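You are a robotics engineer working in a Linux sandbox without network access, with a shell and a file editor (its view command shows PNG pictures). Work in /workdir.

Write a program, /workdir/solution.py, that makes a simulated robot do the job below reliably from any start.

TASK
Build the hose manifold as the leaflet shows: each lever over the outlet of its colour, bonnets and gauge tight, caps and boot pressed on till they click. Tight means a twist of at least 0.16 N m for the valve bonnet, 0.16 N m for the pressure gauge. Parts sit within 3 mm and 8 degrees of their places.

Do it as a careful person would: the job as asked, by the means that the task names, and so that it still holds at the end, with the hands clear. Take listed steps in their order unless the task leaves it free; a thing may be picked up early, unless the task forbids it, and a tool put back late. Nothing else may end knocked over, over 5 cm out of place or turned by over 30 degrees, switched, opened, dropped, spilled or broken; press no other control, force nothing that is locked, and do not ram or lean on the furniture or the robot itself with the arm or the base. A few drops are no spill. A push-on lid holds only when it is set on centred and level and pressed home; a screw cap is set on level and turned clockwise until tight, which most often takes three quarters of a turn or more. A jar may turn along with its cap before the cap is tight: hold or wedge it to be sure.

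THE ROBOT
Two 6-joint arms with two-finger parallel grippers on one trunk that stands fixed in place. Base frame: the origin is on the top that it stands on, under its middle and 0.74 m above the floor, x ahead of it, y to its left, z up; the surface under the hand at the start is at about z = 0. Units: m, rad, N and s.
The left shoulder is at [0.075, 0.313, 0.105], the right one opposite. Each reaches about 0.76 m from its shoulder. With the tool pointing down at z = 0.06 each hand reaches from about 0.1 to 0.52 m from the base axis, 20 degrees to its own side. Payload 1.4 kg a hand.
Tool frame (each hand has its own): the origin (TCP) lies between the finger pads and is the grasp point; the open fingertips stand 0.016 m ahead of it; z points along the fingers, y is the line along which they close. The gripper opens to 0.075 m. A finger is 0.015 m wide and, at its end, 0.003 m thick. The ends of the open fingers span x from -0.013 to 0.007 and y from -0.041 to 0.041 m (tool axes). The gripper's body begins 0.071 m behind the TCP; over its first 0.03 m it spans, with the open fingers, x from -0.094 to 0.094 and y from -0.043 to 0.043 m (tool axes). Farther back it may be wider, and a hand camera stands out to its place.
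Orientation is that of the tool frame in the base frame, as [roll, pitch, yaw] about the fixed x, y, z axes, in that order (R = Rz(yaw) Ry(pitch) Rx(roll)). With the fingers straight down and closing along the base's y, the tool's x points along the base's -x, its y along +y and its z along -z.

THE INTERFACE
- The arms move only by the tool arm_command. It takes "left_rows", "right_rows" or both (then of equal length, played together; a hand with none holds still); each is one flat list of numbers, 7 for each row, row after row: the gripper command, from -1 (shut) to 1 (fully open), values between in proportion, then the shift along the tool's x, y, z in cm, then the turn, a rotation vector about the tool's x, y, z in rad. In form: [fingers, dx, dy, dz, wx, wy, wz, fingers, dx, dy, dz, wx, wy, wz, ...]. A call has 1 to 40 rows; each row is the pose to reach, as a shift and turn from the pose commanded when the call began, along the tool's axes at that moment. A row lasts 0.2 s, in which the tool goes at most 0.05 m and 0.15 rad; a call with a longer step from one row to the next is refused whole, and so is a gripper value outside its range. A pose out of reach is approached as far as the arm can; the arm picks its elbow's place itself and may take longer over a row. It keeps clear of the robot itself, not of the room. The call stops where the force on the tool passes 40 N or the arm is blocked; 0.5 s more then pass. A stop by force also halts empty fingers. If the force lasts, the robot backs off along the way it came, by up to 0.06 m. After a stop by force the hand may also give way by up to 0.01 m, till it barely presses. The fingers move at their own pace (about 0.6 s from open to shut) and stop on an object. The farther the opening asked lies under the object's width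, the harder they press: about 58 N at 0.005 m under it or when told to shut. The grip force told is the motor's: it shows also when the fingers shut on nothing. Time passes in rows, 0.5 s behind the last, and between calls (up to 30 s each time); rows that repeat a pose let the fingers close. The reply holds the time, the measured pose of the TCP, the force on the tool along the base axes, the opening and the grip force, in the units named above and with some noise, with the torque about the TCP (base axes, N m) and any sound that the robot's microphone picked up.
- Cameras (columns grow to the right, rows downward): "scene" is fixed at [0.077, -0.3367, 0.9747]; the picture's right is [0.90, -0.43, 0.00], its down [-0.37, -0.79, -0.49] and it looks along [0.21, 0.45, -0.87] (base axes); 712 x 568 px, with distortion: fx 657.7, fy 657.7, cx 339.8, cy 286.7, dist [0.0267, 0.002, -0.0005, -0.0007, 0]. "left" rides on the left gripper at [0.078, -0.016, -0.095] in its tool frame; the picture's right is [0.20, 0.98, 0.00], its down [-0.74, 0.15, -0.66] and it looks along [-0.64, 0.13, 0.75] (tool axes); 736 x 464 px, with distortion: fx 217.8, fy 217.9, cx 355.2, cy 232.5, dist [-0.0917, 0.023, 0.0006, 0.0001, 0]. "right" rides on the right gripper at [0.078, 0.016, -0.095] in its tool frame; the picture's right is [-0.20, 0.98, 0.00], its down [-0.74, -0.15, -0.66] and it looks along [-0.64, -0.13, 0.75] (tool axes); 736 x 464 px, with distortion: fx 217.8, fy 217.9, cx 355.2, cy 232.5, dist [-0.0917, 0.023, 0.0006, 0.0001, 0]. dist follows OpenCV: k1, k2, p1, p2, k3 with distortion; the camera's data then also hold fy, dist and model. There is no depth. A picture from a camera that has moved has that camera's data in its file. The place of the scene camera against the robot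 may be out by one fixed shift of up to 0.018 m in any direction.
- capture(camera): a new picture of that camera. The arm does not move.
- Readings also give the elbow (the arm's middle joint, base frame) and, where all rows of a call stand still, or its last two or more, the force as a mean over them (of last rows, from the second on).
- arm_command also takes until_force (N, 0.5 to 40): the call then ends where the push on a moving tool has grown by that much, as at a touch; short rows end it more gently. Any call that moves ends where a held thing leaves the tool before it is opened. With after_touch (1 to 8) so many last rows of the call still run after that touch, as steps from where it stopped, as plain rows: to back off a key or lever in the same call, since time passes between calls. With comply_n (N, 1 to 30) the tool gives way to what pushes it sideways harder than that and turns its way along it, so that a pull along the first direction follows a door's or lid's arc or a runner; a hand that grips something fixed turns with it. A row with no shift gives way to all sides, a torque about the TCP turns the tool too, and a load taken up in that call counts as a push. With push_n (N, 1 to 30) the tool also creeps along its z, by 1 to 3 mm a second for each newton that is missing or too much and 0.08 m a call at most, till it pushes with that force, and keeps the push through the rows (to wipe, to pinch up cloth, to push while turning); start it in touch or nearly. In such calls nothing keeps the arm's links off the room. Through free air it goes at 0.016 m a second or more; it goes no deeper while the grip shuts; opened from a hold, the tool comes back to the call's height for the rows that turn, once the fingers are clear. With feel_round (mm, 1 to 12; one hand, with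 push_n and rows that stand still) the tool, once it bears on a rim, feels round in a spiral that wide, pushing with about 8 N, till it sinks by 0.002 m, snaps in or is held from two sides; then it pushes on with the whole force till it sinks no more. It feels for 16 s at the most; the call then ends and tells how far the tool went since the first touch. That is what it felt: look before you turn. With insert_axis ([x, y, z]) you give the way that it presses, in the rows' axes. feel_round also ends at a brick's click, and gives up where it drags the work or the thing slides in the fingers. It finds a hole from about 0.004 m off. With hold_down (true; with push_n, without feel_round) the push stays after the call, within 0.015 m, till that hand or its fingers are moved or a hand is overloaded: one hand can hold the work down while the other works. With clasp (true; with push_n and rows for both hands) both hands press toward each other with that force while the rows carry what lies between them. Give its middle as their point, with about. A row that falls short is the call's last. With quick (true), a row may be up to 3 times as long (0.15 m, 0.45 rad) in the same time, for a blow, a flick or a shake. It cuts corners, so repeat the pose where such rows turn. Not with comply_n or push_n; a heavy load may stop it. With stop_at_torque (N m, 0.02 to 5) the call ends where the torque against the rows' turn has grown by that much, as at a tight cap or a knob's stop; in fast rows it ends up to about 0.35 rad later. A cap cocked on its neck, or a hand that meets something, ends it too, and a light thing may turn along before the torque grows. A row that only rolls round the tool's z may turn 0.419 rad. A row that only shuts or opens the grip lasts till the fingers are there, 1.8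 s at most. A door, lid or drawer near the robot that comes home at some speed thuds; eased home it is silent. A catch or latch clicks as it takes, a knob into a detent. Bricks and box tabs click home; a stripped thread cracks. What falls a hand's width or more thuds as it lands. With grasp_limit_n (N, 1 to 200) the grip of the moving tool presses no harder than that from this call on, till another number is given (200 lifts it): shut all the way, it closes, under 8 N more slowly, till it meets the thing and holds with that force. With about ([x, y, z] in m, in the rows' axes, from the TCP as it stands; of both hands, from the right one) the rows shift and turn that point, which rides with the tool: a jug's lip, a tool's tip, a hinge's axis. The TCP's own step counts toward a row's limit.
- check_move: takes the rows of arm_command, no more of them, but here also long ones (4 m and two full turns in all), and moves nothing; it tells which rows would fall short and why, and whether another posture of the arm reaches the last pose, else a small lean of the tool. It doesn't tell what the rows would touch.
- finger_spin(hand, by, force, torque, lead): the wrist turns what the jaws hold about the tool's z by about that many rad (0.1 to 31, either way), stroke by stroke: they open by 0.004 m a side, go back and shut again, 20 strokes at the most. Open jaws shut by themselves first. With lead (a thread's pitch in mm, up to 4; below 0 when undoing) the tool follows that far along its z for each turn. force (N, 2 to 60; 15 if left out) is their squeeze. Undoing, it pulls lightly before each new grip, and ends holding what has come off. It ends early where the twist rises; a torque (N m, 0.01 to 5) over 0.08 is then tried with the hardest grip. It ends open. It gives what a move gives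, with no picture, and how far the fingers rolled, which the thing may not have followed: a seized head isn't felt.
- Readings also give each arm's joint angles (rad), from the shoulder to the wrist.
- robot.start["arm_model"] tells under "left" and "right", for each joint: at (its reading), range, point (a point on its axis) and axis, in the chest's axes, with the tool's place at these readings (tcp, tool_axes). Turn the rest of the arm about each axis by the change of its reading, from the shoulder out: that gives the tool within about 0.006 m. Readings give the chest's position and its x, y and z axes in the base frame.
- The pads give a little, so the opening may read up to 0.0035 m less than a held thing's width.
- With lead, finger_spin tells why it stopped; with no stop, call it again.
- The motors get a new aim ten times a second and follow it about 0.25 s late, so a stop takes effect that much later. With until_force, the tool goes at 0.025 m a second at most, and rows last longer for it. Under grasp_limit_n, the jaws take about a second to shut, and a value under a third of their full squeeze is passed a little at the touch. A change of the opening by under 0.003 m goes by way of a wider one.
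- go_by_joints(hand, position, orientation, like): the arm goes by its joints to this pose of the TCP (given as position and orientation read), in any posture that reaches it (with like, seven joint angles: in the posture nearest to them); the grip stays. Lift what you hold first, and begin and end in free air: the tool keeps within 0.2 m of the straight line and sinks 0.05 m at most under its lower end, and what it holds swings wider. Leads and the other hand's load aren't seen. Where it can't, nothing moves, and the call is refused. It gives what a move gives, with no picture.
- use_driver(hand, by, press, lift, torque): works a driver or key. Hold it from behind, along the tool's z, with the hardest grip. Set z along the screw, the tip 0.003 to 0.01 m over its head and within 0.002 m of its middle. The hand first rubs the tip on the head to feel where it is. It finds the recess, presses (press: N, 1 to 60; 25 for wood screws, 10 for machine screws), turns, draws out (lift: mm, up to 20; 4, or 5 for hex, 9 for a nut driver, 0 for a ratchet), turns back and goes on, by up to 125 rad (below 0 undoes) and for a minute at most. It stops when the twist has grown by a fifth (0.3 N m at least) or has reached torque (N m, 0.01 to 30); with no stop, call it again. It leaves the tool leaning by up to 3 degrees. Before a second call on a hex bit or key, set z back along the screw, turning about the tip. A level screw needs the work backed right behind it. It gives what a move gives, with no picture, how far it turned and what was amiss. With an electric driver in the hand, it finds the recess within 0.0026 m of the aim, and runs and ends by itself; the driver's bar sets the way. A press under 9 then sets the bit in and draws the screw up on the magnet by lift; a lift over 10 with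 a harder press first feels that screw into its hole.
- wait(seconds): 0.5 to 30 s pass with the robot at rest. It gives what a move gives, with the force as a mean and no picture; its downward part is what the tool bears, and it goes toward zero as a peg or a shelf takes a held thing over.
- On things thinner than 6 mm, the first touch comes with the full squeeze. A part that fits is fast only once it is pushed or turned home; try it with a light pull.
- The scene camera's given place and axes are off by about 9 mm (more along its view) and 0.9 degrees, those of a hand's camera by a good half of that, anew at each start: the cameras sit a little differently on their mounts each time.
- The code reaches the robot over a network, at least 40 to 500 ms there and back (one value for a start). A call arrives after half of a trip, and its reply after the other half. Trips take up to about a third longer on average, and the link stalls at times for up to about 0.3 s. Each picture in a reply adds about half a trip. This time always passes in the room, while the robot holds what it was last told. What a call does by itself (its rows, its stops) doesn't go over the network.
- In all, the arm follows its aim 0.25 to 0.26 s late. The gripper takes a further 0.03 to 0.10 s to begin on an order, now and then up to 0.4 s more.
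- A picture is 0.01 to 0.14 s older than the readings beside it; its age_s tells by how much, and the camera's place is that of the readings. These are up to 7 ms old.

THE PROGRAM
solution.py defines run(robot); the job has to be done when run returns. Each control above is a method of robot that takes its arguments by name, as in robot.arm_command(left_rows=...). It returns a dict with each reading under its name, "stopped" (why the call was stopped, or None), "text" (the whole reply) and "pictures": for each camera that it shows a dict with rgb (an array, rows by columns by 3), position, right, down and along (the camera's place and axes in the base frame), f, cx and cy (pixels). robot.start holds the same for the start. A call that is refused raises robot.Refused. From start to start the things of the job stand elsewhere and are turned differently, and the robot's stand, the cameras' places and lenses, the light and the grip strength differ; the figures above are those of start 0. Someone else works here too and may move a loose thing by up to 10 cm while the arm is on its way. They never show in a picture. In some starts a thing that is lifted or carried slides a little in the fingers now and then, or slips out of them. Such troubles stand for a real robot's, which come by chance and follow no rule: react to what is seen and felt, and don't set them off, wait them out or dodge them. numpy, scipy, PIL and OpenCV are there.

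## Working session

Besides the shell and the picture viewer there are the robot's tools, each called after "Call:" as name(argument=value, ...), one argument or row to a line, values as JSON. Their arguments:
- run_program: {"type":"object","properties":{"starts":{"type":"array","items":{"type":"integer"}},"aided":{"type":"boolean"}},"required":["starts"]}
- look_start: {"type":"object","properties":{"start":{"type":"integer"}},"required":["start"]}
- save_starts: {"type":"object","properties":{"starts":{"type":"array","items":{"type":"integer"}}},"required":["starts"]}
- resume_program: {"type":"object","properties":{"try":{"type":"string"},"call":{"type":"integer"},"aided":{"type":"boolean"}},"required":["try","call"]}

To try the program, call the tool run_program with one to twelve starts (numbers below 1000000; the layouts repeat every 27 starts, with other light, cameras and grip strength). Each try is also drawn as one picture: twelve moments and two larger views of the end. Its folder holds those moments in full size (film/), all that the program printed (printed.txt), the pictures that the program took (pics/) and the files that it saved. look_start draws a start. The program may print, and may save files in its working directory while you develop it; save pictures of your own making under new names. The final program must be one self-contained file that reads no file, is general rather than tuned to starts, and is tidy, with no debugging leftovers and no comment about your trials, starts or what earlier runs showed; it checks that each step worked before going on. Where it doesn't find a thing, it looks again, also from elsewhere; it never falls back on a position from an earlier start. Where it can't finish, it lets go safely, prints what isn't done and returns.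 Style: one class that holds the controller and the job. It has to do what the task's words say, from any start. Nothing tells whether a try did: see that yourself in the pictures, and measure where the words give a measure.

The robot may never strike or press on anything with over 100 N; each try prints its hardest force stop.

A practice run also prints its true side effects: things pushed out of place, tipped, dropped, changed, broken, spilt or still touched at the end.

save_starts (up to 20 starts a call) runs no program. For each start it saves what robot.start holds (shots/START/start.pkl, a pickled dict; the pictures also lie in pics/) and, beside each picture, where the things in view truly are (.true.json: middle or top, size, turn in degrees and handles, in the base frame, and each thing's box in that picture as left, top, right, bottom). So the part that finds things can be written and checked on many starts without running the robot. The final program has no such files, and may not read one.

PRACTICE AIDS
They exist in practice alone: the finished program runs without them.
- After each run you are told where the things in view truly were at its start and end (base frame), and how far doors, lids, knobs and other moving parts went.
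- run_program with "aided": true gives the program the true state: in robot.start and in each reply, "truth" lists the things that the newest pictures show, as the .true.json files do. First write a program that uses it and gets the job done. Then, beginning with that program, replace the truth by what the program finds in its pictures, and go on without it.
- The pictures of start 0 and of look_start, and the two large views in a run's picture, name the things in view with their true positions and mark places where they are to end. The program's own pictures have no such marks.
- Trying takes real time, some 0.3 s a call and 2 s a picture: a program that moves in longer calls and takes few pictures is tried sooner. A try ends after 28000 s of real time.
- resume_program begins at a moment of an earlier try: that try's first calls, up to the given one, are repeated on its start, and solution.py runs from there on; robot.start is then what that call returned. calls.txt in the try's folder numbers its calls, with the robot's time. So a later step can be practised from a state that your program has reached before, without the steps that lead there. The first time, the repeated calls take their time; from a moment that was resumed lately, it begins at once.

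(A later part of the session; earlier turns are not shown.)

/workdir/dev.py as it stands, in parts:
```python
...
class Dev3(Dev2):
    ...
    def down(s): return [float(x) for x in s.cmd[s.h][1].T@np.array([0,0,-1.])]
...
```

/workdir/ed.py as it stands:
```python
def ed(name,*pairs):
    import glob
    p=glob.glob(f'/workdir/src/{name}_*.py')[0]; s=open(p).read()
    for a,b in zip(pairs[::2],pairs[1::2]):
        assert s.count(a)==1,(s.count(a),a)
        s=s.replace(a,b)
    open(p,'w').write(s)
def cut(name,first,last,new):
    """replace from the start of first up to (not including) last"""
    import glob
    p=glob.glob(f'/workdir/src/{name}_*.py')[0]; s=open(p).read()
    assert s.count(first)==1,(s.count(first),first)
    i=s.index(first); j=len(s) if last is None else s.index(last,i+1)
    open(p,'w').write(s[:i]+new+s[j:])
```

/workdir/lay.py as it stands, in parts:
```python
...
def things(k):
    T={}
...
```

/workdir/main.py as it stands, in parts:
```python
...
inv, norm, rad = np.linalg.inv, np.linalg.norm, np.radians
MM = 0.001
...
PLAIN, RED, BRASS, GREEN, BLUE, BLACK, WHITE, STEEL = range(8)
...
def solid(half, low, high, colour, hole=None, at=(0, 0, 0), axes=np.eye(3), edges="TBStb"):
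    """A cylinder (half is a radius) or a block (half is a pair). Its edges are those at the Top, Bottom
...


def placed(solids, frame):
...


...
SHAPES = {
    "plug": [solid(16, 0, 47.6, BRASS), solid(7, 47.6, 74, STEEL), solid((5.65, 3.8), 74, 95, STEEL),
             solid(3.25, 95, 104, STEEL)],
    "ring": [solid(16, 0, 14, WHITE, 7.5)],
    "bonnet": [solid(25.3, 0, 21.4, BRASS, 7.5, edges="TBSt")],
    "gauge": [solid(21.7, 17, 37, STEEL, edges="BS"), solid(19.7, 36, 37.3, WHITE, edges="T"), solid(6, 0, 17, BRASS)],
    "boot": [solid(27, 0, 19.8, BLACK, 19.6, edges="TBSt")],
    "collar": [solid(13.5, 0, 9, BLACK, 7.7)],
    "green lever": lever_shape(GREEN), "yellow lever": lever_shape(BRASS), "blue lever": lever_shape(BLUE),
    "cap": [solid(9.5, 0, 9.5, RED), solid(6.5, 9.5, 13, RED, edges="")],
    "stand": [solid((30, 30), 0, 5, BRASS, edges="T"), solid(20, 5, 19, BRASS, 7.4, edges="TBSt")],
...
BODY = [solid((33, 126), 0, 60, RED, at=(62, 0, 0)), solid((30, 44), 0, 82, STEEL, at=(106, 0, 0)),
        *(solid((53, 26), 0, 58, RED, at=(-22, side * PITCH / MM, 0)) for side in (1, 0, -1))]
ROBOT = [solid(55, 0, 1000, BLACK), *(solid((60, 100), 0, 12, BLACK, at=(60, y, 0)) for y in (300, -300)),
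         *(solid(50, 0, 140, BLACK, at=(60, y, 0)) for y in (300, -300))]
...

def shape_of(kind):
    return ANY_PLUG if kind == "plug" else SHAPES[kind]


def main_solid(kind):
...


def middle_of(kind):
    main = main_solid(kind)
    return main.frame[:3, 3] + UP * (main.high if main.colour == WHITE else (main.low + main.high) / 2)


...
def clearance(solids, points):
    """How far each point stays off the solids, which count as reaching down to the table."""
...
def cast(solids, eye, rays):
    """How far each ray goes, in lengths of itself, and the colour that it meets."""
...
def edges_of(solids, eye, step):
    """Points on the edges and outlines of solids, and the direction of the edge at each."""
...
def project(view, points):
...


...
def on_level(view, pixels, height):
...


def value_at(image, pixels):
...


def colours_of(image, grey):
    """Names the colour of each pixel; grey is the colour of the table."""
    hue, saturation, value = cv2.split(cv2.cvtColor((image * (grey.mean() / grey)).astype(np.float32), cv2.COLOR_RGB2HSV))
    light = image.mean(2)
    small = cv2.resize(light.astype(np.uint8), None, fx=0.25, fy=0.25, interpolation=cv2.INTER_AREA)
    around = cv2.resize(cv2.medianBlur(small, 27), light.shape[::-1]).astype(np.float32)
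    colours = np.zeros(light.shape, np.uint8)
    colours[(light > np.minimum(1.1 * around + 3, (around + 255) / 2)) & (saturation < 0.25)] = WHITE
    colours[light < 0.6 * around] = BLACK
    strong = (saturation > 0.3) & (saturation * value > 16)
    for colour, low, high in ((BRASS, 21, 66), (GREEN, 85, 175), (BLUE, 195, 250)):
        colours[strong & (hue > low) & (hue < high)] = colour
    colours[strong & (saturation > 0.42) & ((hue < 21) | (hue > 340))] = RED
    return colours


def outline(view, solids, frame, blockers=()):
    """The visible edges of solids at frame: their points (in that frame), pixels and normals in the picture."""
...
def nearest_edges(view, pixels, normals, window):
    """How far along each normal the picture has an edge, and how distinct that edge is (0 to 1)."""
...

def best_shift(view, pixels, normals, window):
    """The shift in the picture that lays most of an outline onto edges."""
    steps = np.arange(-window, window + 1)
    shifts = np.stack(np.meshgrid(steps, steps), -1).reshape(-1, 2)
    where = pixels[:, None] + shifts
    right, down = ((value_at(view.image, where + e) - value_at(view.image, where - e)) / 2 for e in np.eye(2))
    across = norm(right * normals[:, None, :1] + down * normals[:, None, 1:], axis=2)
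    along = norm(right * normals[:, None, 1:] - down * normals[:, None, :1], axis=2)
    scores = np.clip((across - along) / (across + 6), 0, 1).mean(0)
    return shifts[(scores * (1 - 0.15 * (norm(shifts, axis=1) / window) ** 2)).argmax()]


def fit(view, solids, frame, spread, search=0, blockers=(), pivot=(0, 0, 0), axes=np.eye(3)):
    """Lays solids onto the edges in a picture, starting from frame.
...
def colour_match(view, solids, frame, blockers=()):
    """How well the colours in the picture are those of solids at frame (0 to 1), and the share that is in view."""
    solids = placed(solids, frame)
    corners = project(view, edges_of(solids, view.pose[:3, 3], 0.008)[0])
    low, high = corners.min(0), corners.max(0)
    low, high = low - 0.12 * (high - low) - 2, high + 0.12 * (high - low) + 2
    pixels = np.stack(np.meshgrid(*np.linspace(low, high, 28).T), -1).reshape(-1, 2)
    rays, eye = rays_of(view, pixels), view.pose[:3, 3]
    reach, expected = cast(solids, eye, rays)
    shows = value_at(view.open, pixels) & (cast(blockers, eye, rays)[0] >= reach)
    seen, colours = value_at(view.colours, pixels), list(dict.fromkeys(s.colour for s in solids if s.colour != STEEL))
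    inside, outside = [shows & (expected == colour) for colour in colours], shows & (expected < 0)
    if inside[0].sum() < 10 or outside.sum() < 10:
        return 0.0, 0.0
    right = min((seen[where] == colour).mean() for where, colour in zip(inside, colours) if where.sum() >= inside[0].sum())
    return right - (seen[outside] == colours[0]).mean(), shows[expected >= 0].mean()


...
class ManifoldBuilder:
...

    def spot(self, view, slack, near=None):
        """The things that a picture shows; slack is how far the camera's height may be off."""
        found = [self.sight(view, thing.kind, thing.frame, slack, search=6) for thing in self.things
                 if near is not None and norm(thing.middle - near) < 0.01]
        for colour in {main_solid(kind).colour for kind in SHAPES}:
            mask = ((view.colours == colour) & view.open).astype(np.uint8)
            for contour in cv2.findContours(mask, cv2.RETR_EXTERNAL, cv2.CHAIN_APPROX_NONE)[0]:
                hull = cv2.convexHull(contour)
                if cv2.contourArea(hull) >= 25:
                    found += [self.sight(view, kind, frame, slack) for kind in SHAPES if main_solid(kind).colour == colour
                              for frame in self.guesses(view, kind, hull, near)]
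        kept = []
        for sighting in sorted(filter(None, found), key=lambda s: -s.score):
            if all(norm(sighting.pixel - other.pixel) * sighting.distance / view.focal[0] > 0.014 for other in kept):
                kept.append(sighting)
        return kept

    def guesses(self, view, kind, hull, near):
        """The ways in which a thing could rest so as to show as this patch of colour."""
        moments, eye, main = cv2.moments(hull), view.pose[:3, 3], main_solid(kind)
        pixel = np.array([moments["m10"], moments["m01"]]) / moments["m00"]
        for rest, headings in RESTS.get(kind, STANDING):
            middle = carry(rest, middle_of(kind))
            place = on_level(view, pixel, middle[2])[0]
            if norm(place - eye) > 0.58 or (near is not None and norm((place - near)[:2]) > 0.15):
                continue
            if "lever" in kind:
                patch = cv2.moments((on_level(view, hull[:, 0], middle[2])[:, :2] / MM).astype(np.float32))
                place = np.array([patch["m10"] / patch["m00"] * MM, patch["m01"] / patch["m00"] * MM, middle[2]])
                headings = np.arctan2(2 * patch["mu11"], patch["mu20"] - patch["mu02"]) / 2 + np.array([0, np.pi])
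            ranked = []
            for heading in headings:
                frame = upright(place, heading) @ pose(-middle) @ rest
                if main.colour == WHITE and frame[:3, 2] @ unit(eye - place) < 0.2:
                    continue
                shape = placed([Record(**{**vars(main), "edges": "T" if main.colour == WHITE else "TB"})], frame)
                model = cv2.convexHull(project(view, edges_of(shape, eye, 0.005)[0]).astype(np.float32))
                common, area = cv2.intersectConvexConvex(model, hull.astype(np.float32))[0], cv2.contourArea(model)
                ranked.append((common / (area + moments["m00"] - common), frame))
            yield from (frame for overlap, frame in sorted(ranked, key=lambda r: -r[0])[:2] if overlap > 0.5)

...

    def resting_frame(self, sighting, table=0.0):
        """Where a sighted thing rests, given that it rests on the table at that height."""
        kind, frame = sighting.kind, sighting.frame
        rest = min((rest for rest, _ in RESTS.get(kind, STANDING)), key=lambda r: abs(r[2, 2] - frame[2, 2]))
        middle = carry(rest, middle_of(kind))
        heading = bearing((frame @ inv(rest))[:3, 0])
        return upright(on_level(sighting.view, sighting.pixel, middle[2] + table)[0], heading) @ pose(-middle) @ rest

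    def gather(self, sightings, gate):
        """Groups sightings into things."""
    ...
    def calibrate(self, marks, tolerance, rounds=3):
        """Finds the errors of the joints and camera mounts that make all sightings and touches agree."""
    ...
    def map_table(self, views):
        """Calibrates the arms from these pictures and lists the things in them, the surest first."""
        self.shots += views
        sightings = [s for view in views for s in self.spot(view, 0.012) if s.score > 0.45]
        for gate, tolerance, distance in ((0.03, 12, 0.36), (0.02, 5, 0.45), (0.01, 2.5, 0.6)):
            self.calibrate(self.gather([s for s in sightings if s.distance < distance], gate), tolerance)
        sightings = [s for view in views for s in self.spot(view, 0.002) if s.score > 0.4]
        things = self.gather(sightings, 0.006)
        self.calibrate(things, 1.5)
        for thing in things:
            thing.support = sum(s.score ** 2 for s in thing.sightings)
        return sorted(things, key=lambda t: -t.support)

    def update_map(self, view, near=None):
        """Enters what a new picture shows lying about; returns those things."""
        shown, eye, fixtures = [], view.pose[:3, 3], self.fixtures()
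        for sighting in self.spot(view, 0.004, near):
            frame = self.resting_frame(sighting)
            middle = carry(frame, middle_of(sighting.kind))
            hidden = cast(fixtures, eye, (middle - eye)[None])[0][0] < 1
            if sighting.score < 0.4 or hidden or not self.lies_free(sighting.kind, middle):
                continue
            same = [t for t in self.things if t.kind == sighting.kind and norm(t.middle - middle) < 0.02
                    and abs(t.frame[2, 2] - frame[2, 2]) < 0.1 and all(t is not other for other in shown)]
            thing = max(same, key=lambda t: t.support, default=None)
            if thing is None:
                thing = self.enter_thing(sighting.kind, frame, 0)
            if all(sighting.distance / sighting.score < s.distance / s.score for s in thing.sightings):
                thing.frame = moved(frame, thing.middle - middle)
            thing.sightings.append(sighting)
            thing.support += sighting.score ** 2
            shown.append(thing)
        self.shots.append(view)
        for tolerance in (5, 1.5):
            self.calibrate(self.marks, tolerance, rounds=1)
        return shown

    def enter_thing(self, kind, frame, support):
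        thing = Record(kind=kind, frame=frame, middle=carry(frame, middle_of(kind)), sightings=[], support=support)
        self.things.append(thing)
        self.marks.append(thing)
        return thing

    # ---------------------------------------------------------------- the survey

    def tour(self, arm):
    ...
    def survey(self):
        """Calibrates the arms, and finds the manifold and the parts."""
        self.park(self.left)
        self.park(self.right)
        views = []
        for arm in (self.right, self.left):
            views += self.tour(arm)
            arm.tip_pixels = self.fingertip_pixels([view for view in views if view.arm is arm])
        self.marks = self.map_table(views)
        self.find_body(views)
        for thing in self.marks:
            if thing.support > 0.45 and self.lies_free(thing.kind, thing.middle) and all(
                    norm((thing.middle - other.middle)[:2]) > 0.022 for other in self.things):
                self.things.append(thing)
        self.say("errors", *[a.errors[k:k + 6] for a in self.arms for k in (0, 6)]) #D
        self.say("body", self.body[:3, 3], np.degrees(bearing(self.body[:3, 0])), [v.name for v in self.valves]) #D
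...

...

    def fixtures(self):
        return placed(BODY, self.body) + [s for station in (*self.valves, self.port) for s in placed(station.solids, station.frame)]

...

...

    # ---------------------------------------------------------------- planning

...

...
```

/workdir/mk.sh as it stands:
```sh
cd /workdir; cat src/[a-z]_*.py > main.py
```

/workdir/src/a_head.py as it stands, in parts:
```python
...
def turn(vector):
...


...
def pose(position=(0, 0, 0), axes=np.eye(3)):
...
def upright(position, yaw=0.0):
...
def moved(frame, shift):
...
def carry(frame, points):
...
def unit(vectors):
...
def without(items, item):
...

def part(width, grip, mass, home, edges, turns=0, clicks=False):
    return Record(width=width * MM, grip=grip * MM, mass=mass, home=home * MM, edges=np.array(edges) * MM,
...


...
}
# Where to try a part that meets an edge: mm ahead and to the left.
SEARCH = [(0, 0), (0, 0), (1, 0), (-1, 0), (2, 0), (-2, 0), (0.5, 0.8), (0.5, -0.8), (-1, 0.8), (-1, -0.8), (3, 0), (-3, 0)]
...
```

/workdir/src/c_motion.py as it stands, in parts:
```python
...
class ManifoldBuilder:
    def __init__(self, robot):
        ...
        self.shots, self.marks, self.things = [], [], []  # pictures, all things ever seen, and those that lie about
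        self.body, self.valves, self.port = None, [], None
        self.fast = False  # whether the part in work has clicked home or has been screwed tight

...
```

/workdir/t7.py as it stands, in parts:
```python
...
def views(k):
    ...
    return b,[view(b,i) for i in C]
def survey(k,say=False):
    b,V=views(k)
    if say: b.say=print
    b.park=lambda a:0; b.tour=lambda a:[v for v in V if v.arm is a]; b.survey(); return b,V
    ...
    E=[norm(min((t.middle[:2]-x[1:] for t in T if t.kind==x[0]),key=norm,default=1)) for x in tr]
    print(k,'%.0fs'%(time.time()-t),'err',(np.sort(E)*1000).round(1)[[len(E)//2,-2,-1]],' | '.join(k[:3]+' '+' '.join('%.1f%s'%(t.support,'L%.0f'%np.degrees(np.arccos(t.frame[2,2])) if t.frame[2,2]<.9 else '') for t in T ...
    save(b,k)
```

```bash
cd /workdir; grep -h -B12 "width" runs/031_start[1256]/out.txt | grep -E "pick .* lever|width" | grep -A1 lever | grep -v "^--" | awk '/pick/{printf "%s skew %s ",$5,$14} /width/{printf "w %s | ",$3}'; python - <<'E'
from ed import *
cut('a','def part(width','# Where to try','''def part(width, grip, mass, home, edges, turns=0, clicks=False, tilt=10):
    return Record(width=width * MM, grip=grip * MM, mass=mass, home=home * MM, edges=np.array(edges) * MM,
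                  turns=turns, clicks=clicks, tilt=tilt)


# What the jaws read as they hold it; height of the fingertips over its foot (0: they feel for the table); mass;
# height of its foot when it is home; heights at which its foot must pass an edge on the way there.
PARTS = {
    "plug": part(13.4, 62, 0.32, 16, [72]),
    "ring": part(30.6, 0, 0.02, 64, [111, 90]),
    "bonnet": part(51.1, 10, 0.28, 62.5, [93, 72], turns=3),
    "gauge": part(43, 23, 0.16, 70.5, [79.4], turns=4, tilt=25),
    "boot": part(53.9, 9, 0.02, 90.5, [106], clicks=True),
    "collar": part(25.5, 0, 0.01, 84, [111, 90]),
    "cap": part(18, 0, 0.0, 111.5, [120], clicks=True),
    **{colour + " lever": part(22.1, 0, 0.11, 93, [120, 111]) for colour in ("green", "yellow", "blue")},
}
''')
ed('b','solid(16, 0, 47.6, BRASS)','solid(15.75, 0, 47.6, BRASS)','solid(16, 0, 14, WHITE, 7.5)','solid(15.8, 0, 13.8, WHITE, 7.4)',
'solid(13.5, 0, 9, BLACK, 7.7)','solid(13.25, 0, 8.85, BLACK, 7.55)','solid(9.5, 0, 9.5, RED), solid(6.5, 9.5, 13, RED, edges="")','solid(9.4, 0, 9.4, RED), solid(6.5, 9.4, 13, RED, edges="")')
cut('b','ROBOT = [','def shape_of','''ROBOT = [solid(55, 0, 1000, BLACK), *(solid((45, 100), 0, 12, BLACK, at=(55, y, 0)) for y in (300, -300))]
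ARM_BASE = [solid(50, 0, 140, BLACK)]
LEAFLET = [solid((100, 215), 0, 300, WHITE, at=(94, 0, -34), axes=turn([0, rad(20), 0]))]  # from the middle of its foot


def leaning(angle, foot):
    """The pose of a round thing that has tipped over the edge of its foot."""
    return pose((0, 0, foot * MM * abs(np.sin(rad(angle)))), turn([0, rad(angle), 0]))


ALL_ROUND = rad(np.arange(0, 360, 12))
STANDING = [(np.eye(4), [0.0])]
RESTS = {"gauge": STANDING + [(leaning(47, 6), ALL_ROUND), (leaning(90, 21.7), ALL_ROUND)],
         "plug": STANDING + [(leaning(90, 16), ALL_ROUND)], "stand": [(np.eye(4), ALL_ROUND[:8])]}


def stances(kind):
    """The ways in which a thing may be put down."""
    return [np.eye(4)] + [leaning(angle, 6) for angle in (47, -47) if kind == "gauge"]


''')
cut('b','    seen, colours = value_at',None,'''    seen, outside = value_at(view.colours, pixels), shows & (expected < 0)
    patches = [(colour, shows & (expected == colour)) for colour in dict.fromkeys(s.colour for s in solids)]
    patches = [(colour, where) for colour, where in patches if colour != STEEL and where.sum() >= 10]
    if not patches:
        return 0.0, 0.0
    right = min((seen[where] == colour).mean() for colour, where in patches if where.sum() >= patches[0][1].sum())
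    return right - (seen[outside] == patches[0][0]).sum() / max(outside.sum(), 100), shows[expected >= 0].mean()
''')
ed('b','''    colours[light < 0.6 * around] = BLACK
''','''    colours[(light < 0.6 * around) | (value < 0.42 * np.median(light[:350]))] = BLACK
''','''def middle_of(kind):
    main = main_solid(kind)
''','''def middle_of(kind, main=None):
    main = main or main_solid(kind)
''')
cut('d','    def spot(self','    def resting_frame','''    def spot(self, view, slack, near=None):
        """The things that a picture shows; slack is how far the camera's height may be off."""
        found = [self.sight(view, thing.kind, thing.frame, slack, expected=True) for thing in self.things
                 if near is not None and norm(thing.middle - near) < 0.01]
        patches = [(kind, main_solid(kind)) for kind in SHAPES] + [("gauge", SHAPES["gauge"][2])]
        for colour in {main.colour for _, main in patches}:
            mask = ((view.colours == colour) & view.open).astype(np.uint8)
            for contour in cv2.findContours(mask, cv2.RETR_EXTERNAL, cv2.CHAIN_APPROX_NONE)[0]:
                hull = cv2.convexHull(contour)
                if cv2.contourArea(hull) >= 25:
                    found += [self.sight(view, kind, frame, slack) for kind, main in patches if main.colour == colour
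                              for frame in self.guesses(view, kind, main, hull, near)]
        kept = []
        for sighting in sorted(filter(None, found), key=lambda s: -s.score):
            if all(norm(sighting.pixel - other.pixel) * sighting.distance / view.focal[0] > 0.014 for other in kept):
                kept.append(sighting)
        return kept

    def guesses(self, view, kind, main, hull, near):
        """The ways in which a thing could rest so that its solid main shows as this patch of colour."""
        moments, eye, is_stem = cv2.moments(hull), view.pose[:3, 3], main is not main_solid(kind)
        pixel = np.array([moments["m10"], moments["m01"]]) / moments["m00"]
        for rest, headings in RESTS.get(kind, STANDING)[is_stem:]:
            middle = carry(rest, middle_of(kind, main))
            place = on_level(view, pixel, middle[2])[0]
            if norm(place - eye) > 0.58 or (near is not None and norm((place - near)[:2]) > 0.15):
                continue
            if "lever" in kind:
                patch = cv2.moments((on_level(view, hull[:, 0], middle[2])[:, :2] / MM).astype(np.float32))
                place = np.array([patch["m10"] / patch["m00"] * MM, patch["m01"] / patch["m00"] * MM, middle[2]])
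                headings = np.arctan2(2 * patch["mu11"], patch["mu20"] - patch["mu02"]) / 2 + np.array([0, np.pi])
            ranked = []
            for heading in headings:
                frame = upright(place, heading) @ pose(-middle) @ rest
                if main.colour == WHITE and frame[:3, 2] @ unit(eye - place) < 0.2:
                    continue
                shape = placed([Record(**{**vars(main), "edges": "T" if main.colour == WHITE else "TB"})], frame)
                model = cv2.convexHull(project(view, edges_of(shape, eye, 0.005)[0]).astype(np.float32))
                common, area = cv2.intersectConvexConvex(model, hull.astype(np.float32))[0], cv2.contourArea(model)
                overlap = common / (area + moments["m00"] - common)
                if overlap < 0.2 and "lever" not in kind:
                    break
                if overlap > 0.5:
                    ranked.append((edge_score(view, SHAPES[kind], frame) if is_stem else overlap, frame))
            yield from (frame for _, frame in sorted(ranked, key=lambda r: -r[0])[:2])

    def sight(self, view, kind, frame, slack, expected=False):
        """Fits one thing near frame; None if it isn't there. For an expected thing, a clear outline is enough."""
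        solids = SHAPES[kind][:2] if kind == "plug" else SHAPES[kind]
        turns = 0.2 if frame[2, 2] < 0.95 or not solids[0].round else 0
        frame, edges = fit(view, solids, frame, [0.01, 0.01, slack, 3 * slack, 3 * slack, turns], 6 if expected else 3,
                           pivot=middle_of(kind))
        colour, shown = colour_match(view, solids, frame) if edges > 0.35 else (0, 0)
        if expected and edges > 0.6:
            colour = max(colour, 0.6)
        if colour < 0.35 or shown < 0.7:
            return None
        middle = carry(frame, middle_of(kind))
        return Record(kind=kind, view=view, frame=frame, pixel=project(view, middle), jacobian=None,
                      score=edges * min(colour + 0.2, 1), distance=norm(middle - view.pose[:3, 3]))

''')
ed('b','def best_shift(','''def edge_score(view, solids, frame):
    _, pixels, normals = outline(view, solids, frame)
    if len(pixels) < 12:
        return 0.0
    offsets, weights = nearest_edges(view, pixels, normals, 3)
    return (weights * np.exp(-0.1 * offsets ** 2)).mean()


def best_shift(''')
cut('d','        things = self.gather(sightings, 0.006)','    def enter_thing','''        things = self.gather(sightings, 0.006)
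        self.calibrate(things, 1.5)
        for thing in things:
            thing.support = sum(s.score ** 2 for s in thing.sightings)
        return things

    def lies_free(self, sighting):
        """Whether this can be a loose thing, rather than a piece of the manifold or a drawing on the leaflet."""
        eye, fixtures = sighting.view.pose[:3, 3], self.fixtures()
        middle = carry(self.resting_frame(sighting), middle_of(sighting.kind))[None]
        return (sighting.kind not in ("seat", "port") and cast(fixtures, eye, middle - eye)[0][0] > 1
                and clearance(fixtures, middle)[0] > 0)

    def update_map(self, view, near=None):
        """Enters what a new picture shows lying about; returns those things."""
        shown = []
        for sighting in self.spot(view, 0.004, near):
            if sighting.score < 0.4 or not self.lies_free(sighting):
                continue
            frame = self.resting_frame(sighting)
            middle = carry(frame, middle_of(sighting.kind))
            same = [t for t in self.things if t.kind == sighting.kind and norm(t.middle - middle) < 0.02
                    and abs(t.frame[2, 2] - frame[2, 2]) < 0.1 and all(t is not other for other in shown)]
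            thing = max(same, key=lambda t: t.support, default=None)
            if thing is None:
                thing = self.enter_thing(sighting.kind, frame, 0)
            if all(sighting.distance / sighting.score < s.distance / s.score for s in thing.sightings):
                thing.frame = moved(frame, thing.middle - middle)
            thing.sightings.append(sighting)
            thing.support += sighting.score ** 2
            shown.append(thing)
        view.image = view.colours = view.open = None
        self.shots.append(view)
        for tolerance in (5, 1.5):
            self.calibrate(self.marks, tolerance, rounds=1)
        return shown

''')
cut('e','        for thing in self.marks:\n            if thing.support','        self.say("errors"','''        self.find_leaflet(views)
        for thing in self.marks:
            thing.support = sum(s.score ** 2 for s in thing.sightings if self.lies_free(s))
        for thing in sorted(self.marks, key=lambda t: -t.support):
            if thing.support > 0.45 and all(norm((thing.middle - other.middle)[:2]) > 0.022 for other in self.things):
                self.things.append(thing)
        for view in views:
            view.image = view.colours = view.open = None
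''')
cut('e','    def fixtures(self)','    # ---------------------------------------------------------------- planning','''    def find_leaflet(self, views):
        """Finds the foot of the leaflet behind the manifold, which shows as a straight step from grey to white."""
        ahead, aside = self.body[0, 3] + np.arange(0.08, 0.3, 0.002), self.body[1, 3] + np.arange(-0.45, 0.45, 0.005)
        spots = np.stack(np.meshgrid(ahead, aside, [0], indexing="ij"), -1).reshape(-1, 3)
        total = count = 0
        for view in views:
            pixels, eye = project(view, spots), view.pose[:3, 3]
            shows = value_at(view.open, pixels) & (unit(carry(inv(view.pose), spots))[:, 2] > 0.45)
            shows = (shows & (cast(self.fixtures(), eye, spots - eye)[0] > 1)).reshape(len(ahead), -1)
            light = np.log(value_at(view.image, pixels).mean(1) + 1).reshape(len(ahead), -1)
            both = shows[6:] & shows[:-6]
            total, count = total + both * np.clip(light[6:] - light[:-6], -0.25, 0.25), count + both
        width = round(2 * LEAFLET[0].half[1] / 0.005)
        steps = cv2.blur(total / np.maximum(count, 1), (width, 3), borderType=cv2.BORDER_CONSTANT)
        row, column = np.unravel_index(steps.argmax(), steps.shape)
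        self.say("leaflet", np.array([ahead[row + 3], aside[column]]), "%.2f" % steps.max()) #D
        self.leaflet = placed(LEAFLET, pose((ahead[row + 3], aside[column], 0)))

    def fixtures(self):
        stations = [s for station in (*self.valves, self.port) for s in placed(station.solids, station.frame)]
        return placed(BODY, self.body) + stations + self.leaflet

    def obstacles(self, arm, near, but=None, reach=0.17):
        """The solids round a place that an arm has to keep clear of."""
        solids = [s for thing in without(self.things, but) for s in placed(SHAPES[thing.kind], thing.frame)]
        solids += self.fixtures() + ROBOT + placed(ARM_BASE, pose(without(self.arms, arm)[0].base))
        return [s for s in solids if norm((s.frame[:3, 3] - near)[:2]) < reach + norm(s.half)]

''')
ed('c','self.body, self.valves, self.port = None, [], None','self.body, self.valves, self.port, self.leaflet = None, [], None, []')
E
sh mk.sh; export OMP_NUM_THREADS=1 OPENBLAS_NUM_THREADS=1; python - <<'E'
s=open('t7.py').read()
s=s.replace("def survey(k,say=False):\n    b,V=views(k)\n    if say: b.say=print","def survey(k,say=False):\n    b,V=views(k)\n    b.say=lambda *a: print(k,*a,end=' ') if a[0]=='leaflet' else 0").replace("print(k,'%.0fs'","print('%.0fs'")
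open('t7.py','w').write(s)
E
(python t7.py 0 1 2 3 4 5 6 7 8 9 10 11 12 13 > v/o1.txt 2>&1 &  python t7.py 14 15 16 17 18 19 20 21 22 23 24 25 26 > v/o2.txt 2>&1; wait); cat v/o1.txt v/o2.txt
```

```text
left skew 0 w 0.022 | right skew 0 w 0.0193 | left skew 0 w 0.022 | right skew 0 w 0.022 | left skew 0 w 0.022 | right skew 0 w 0.0194 | left skew 0 w 0.022 | right skew 0 w 0.0194 | left skew 0 w 0.022 | 
Still running in the background as job /tmp/bash_jobs.1000/d9f7a158b14c (pid 1808).
```

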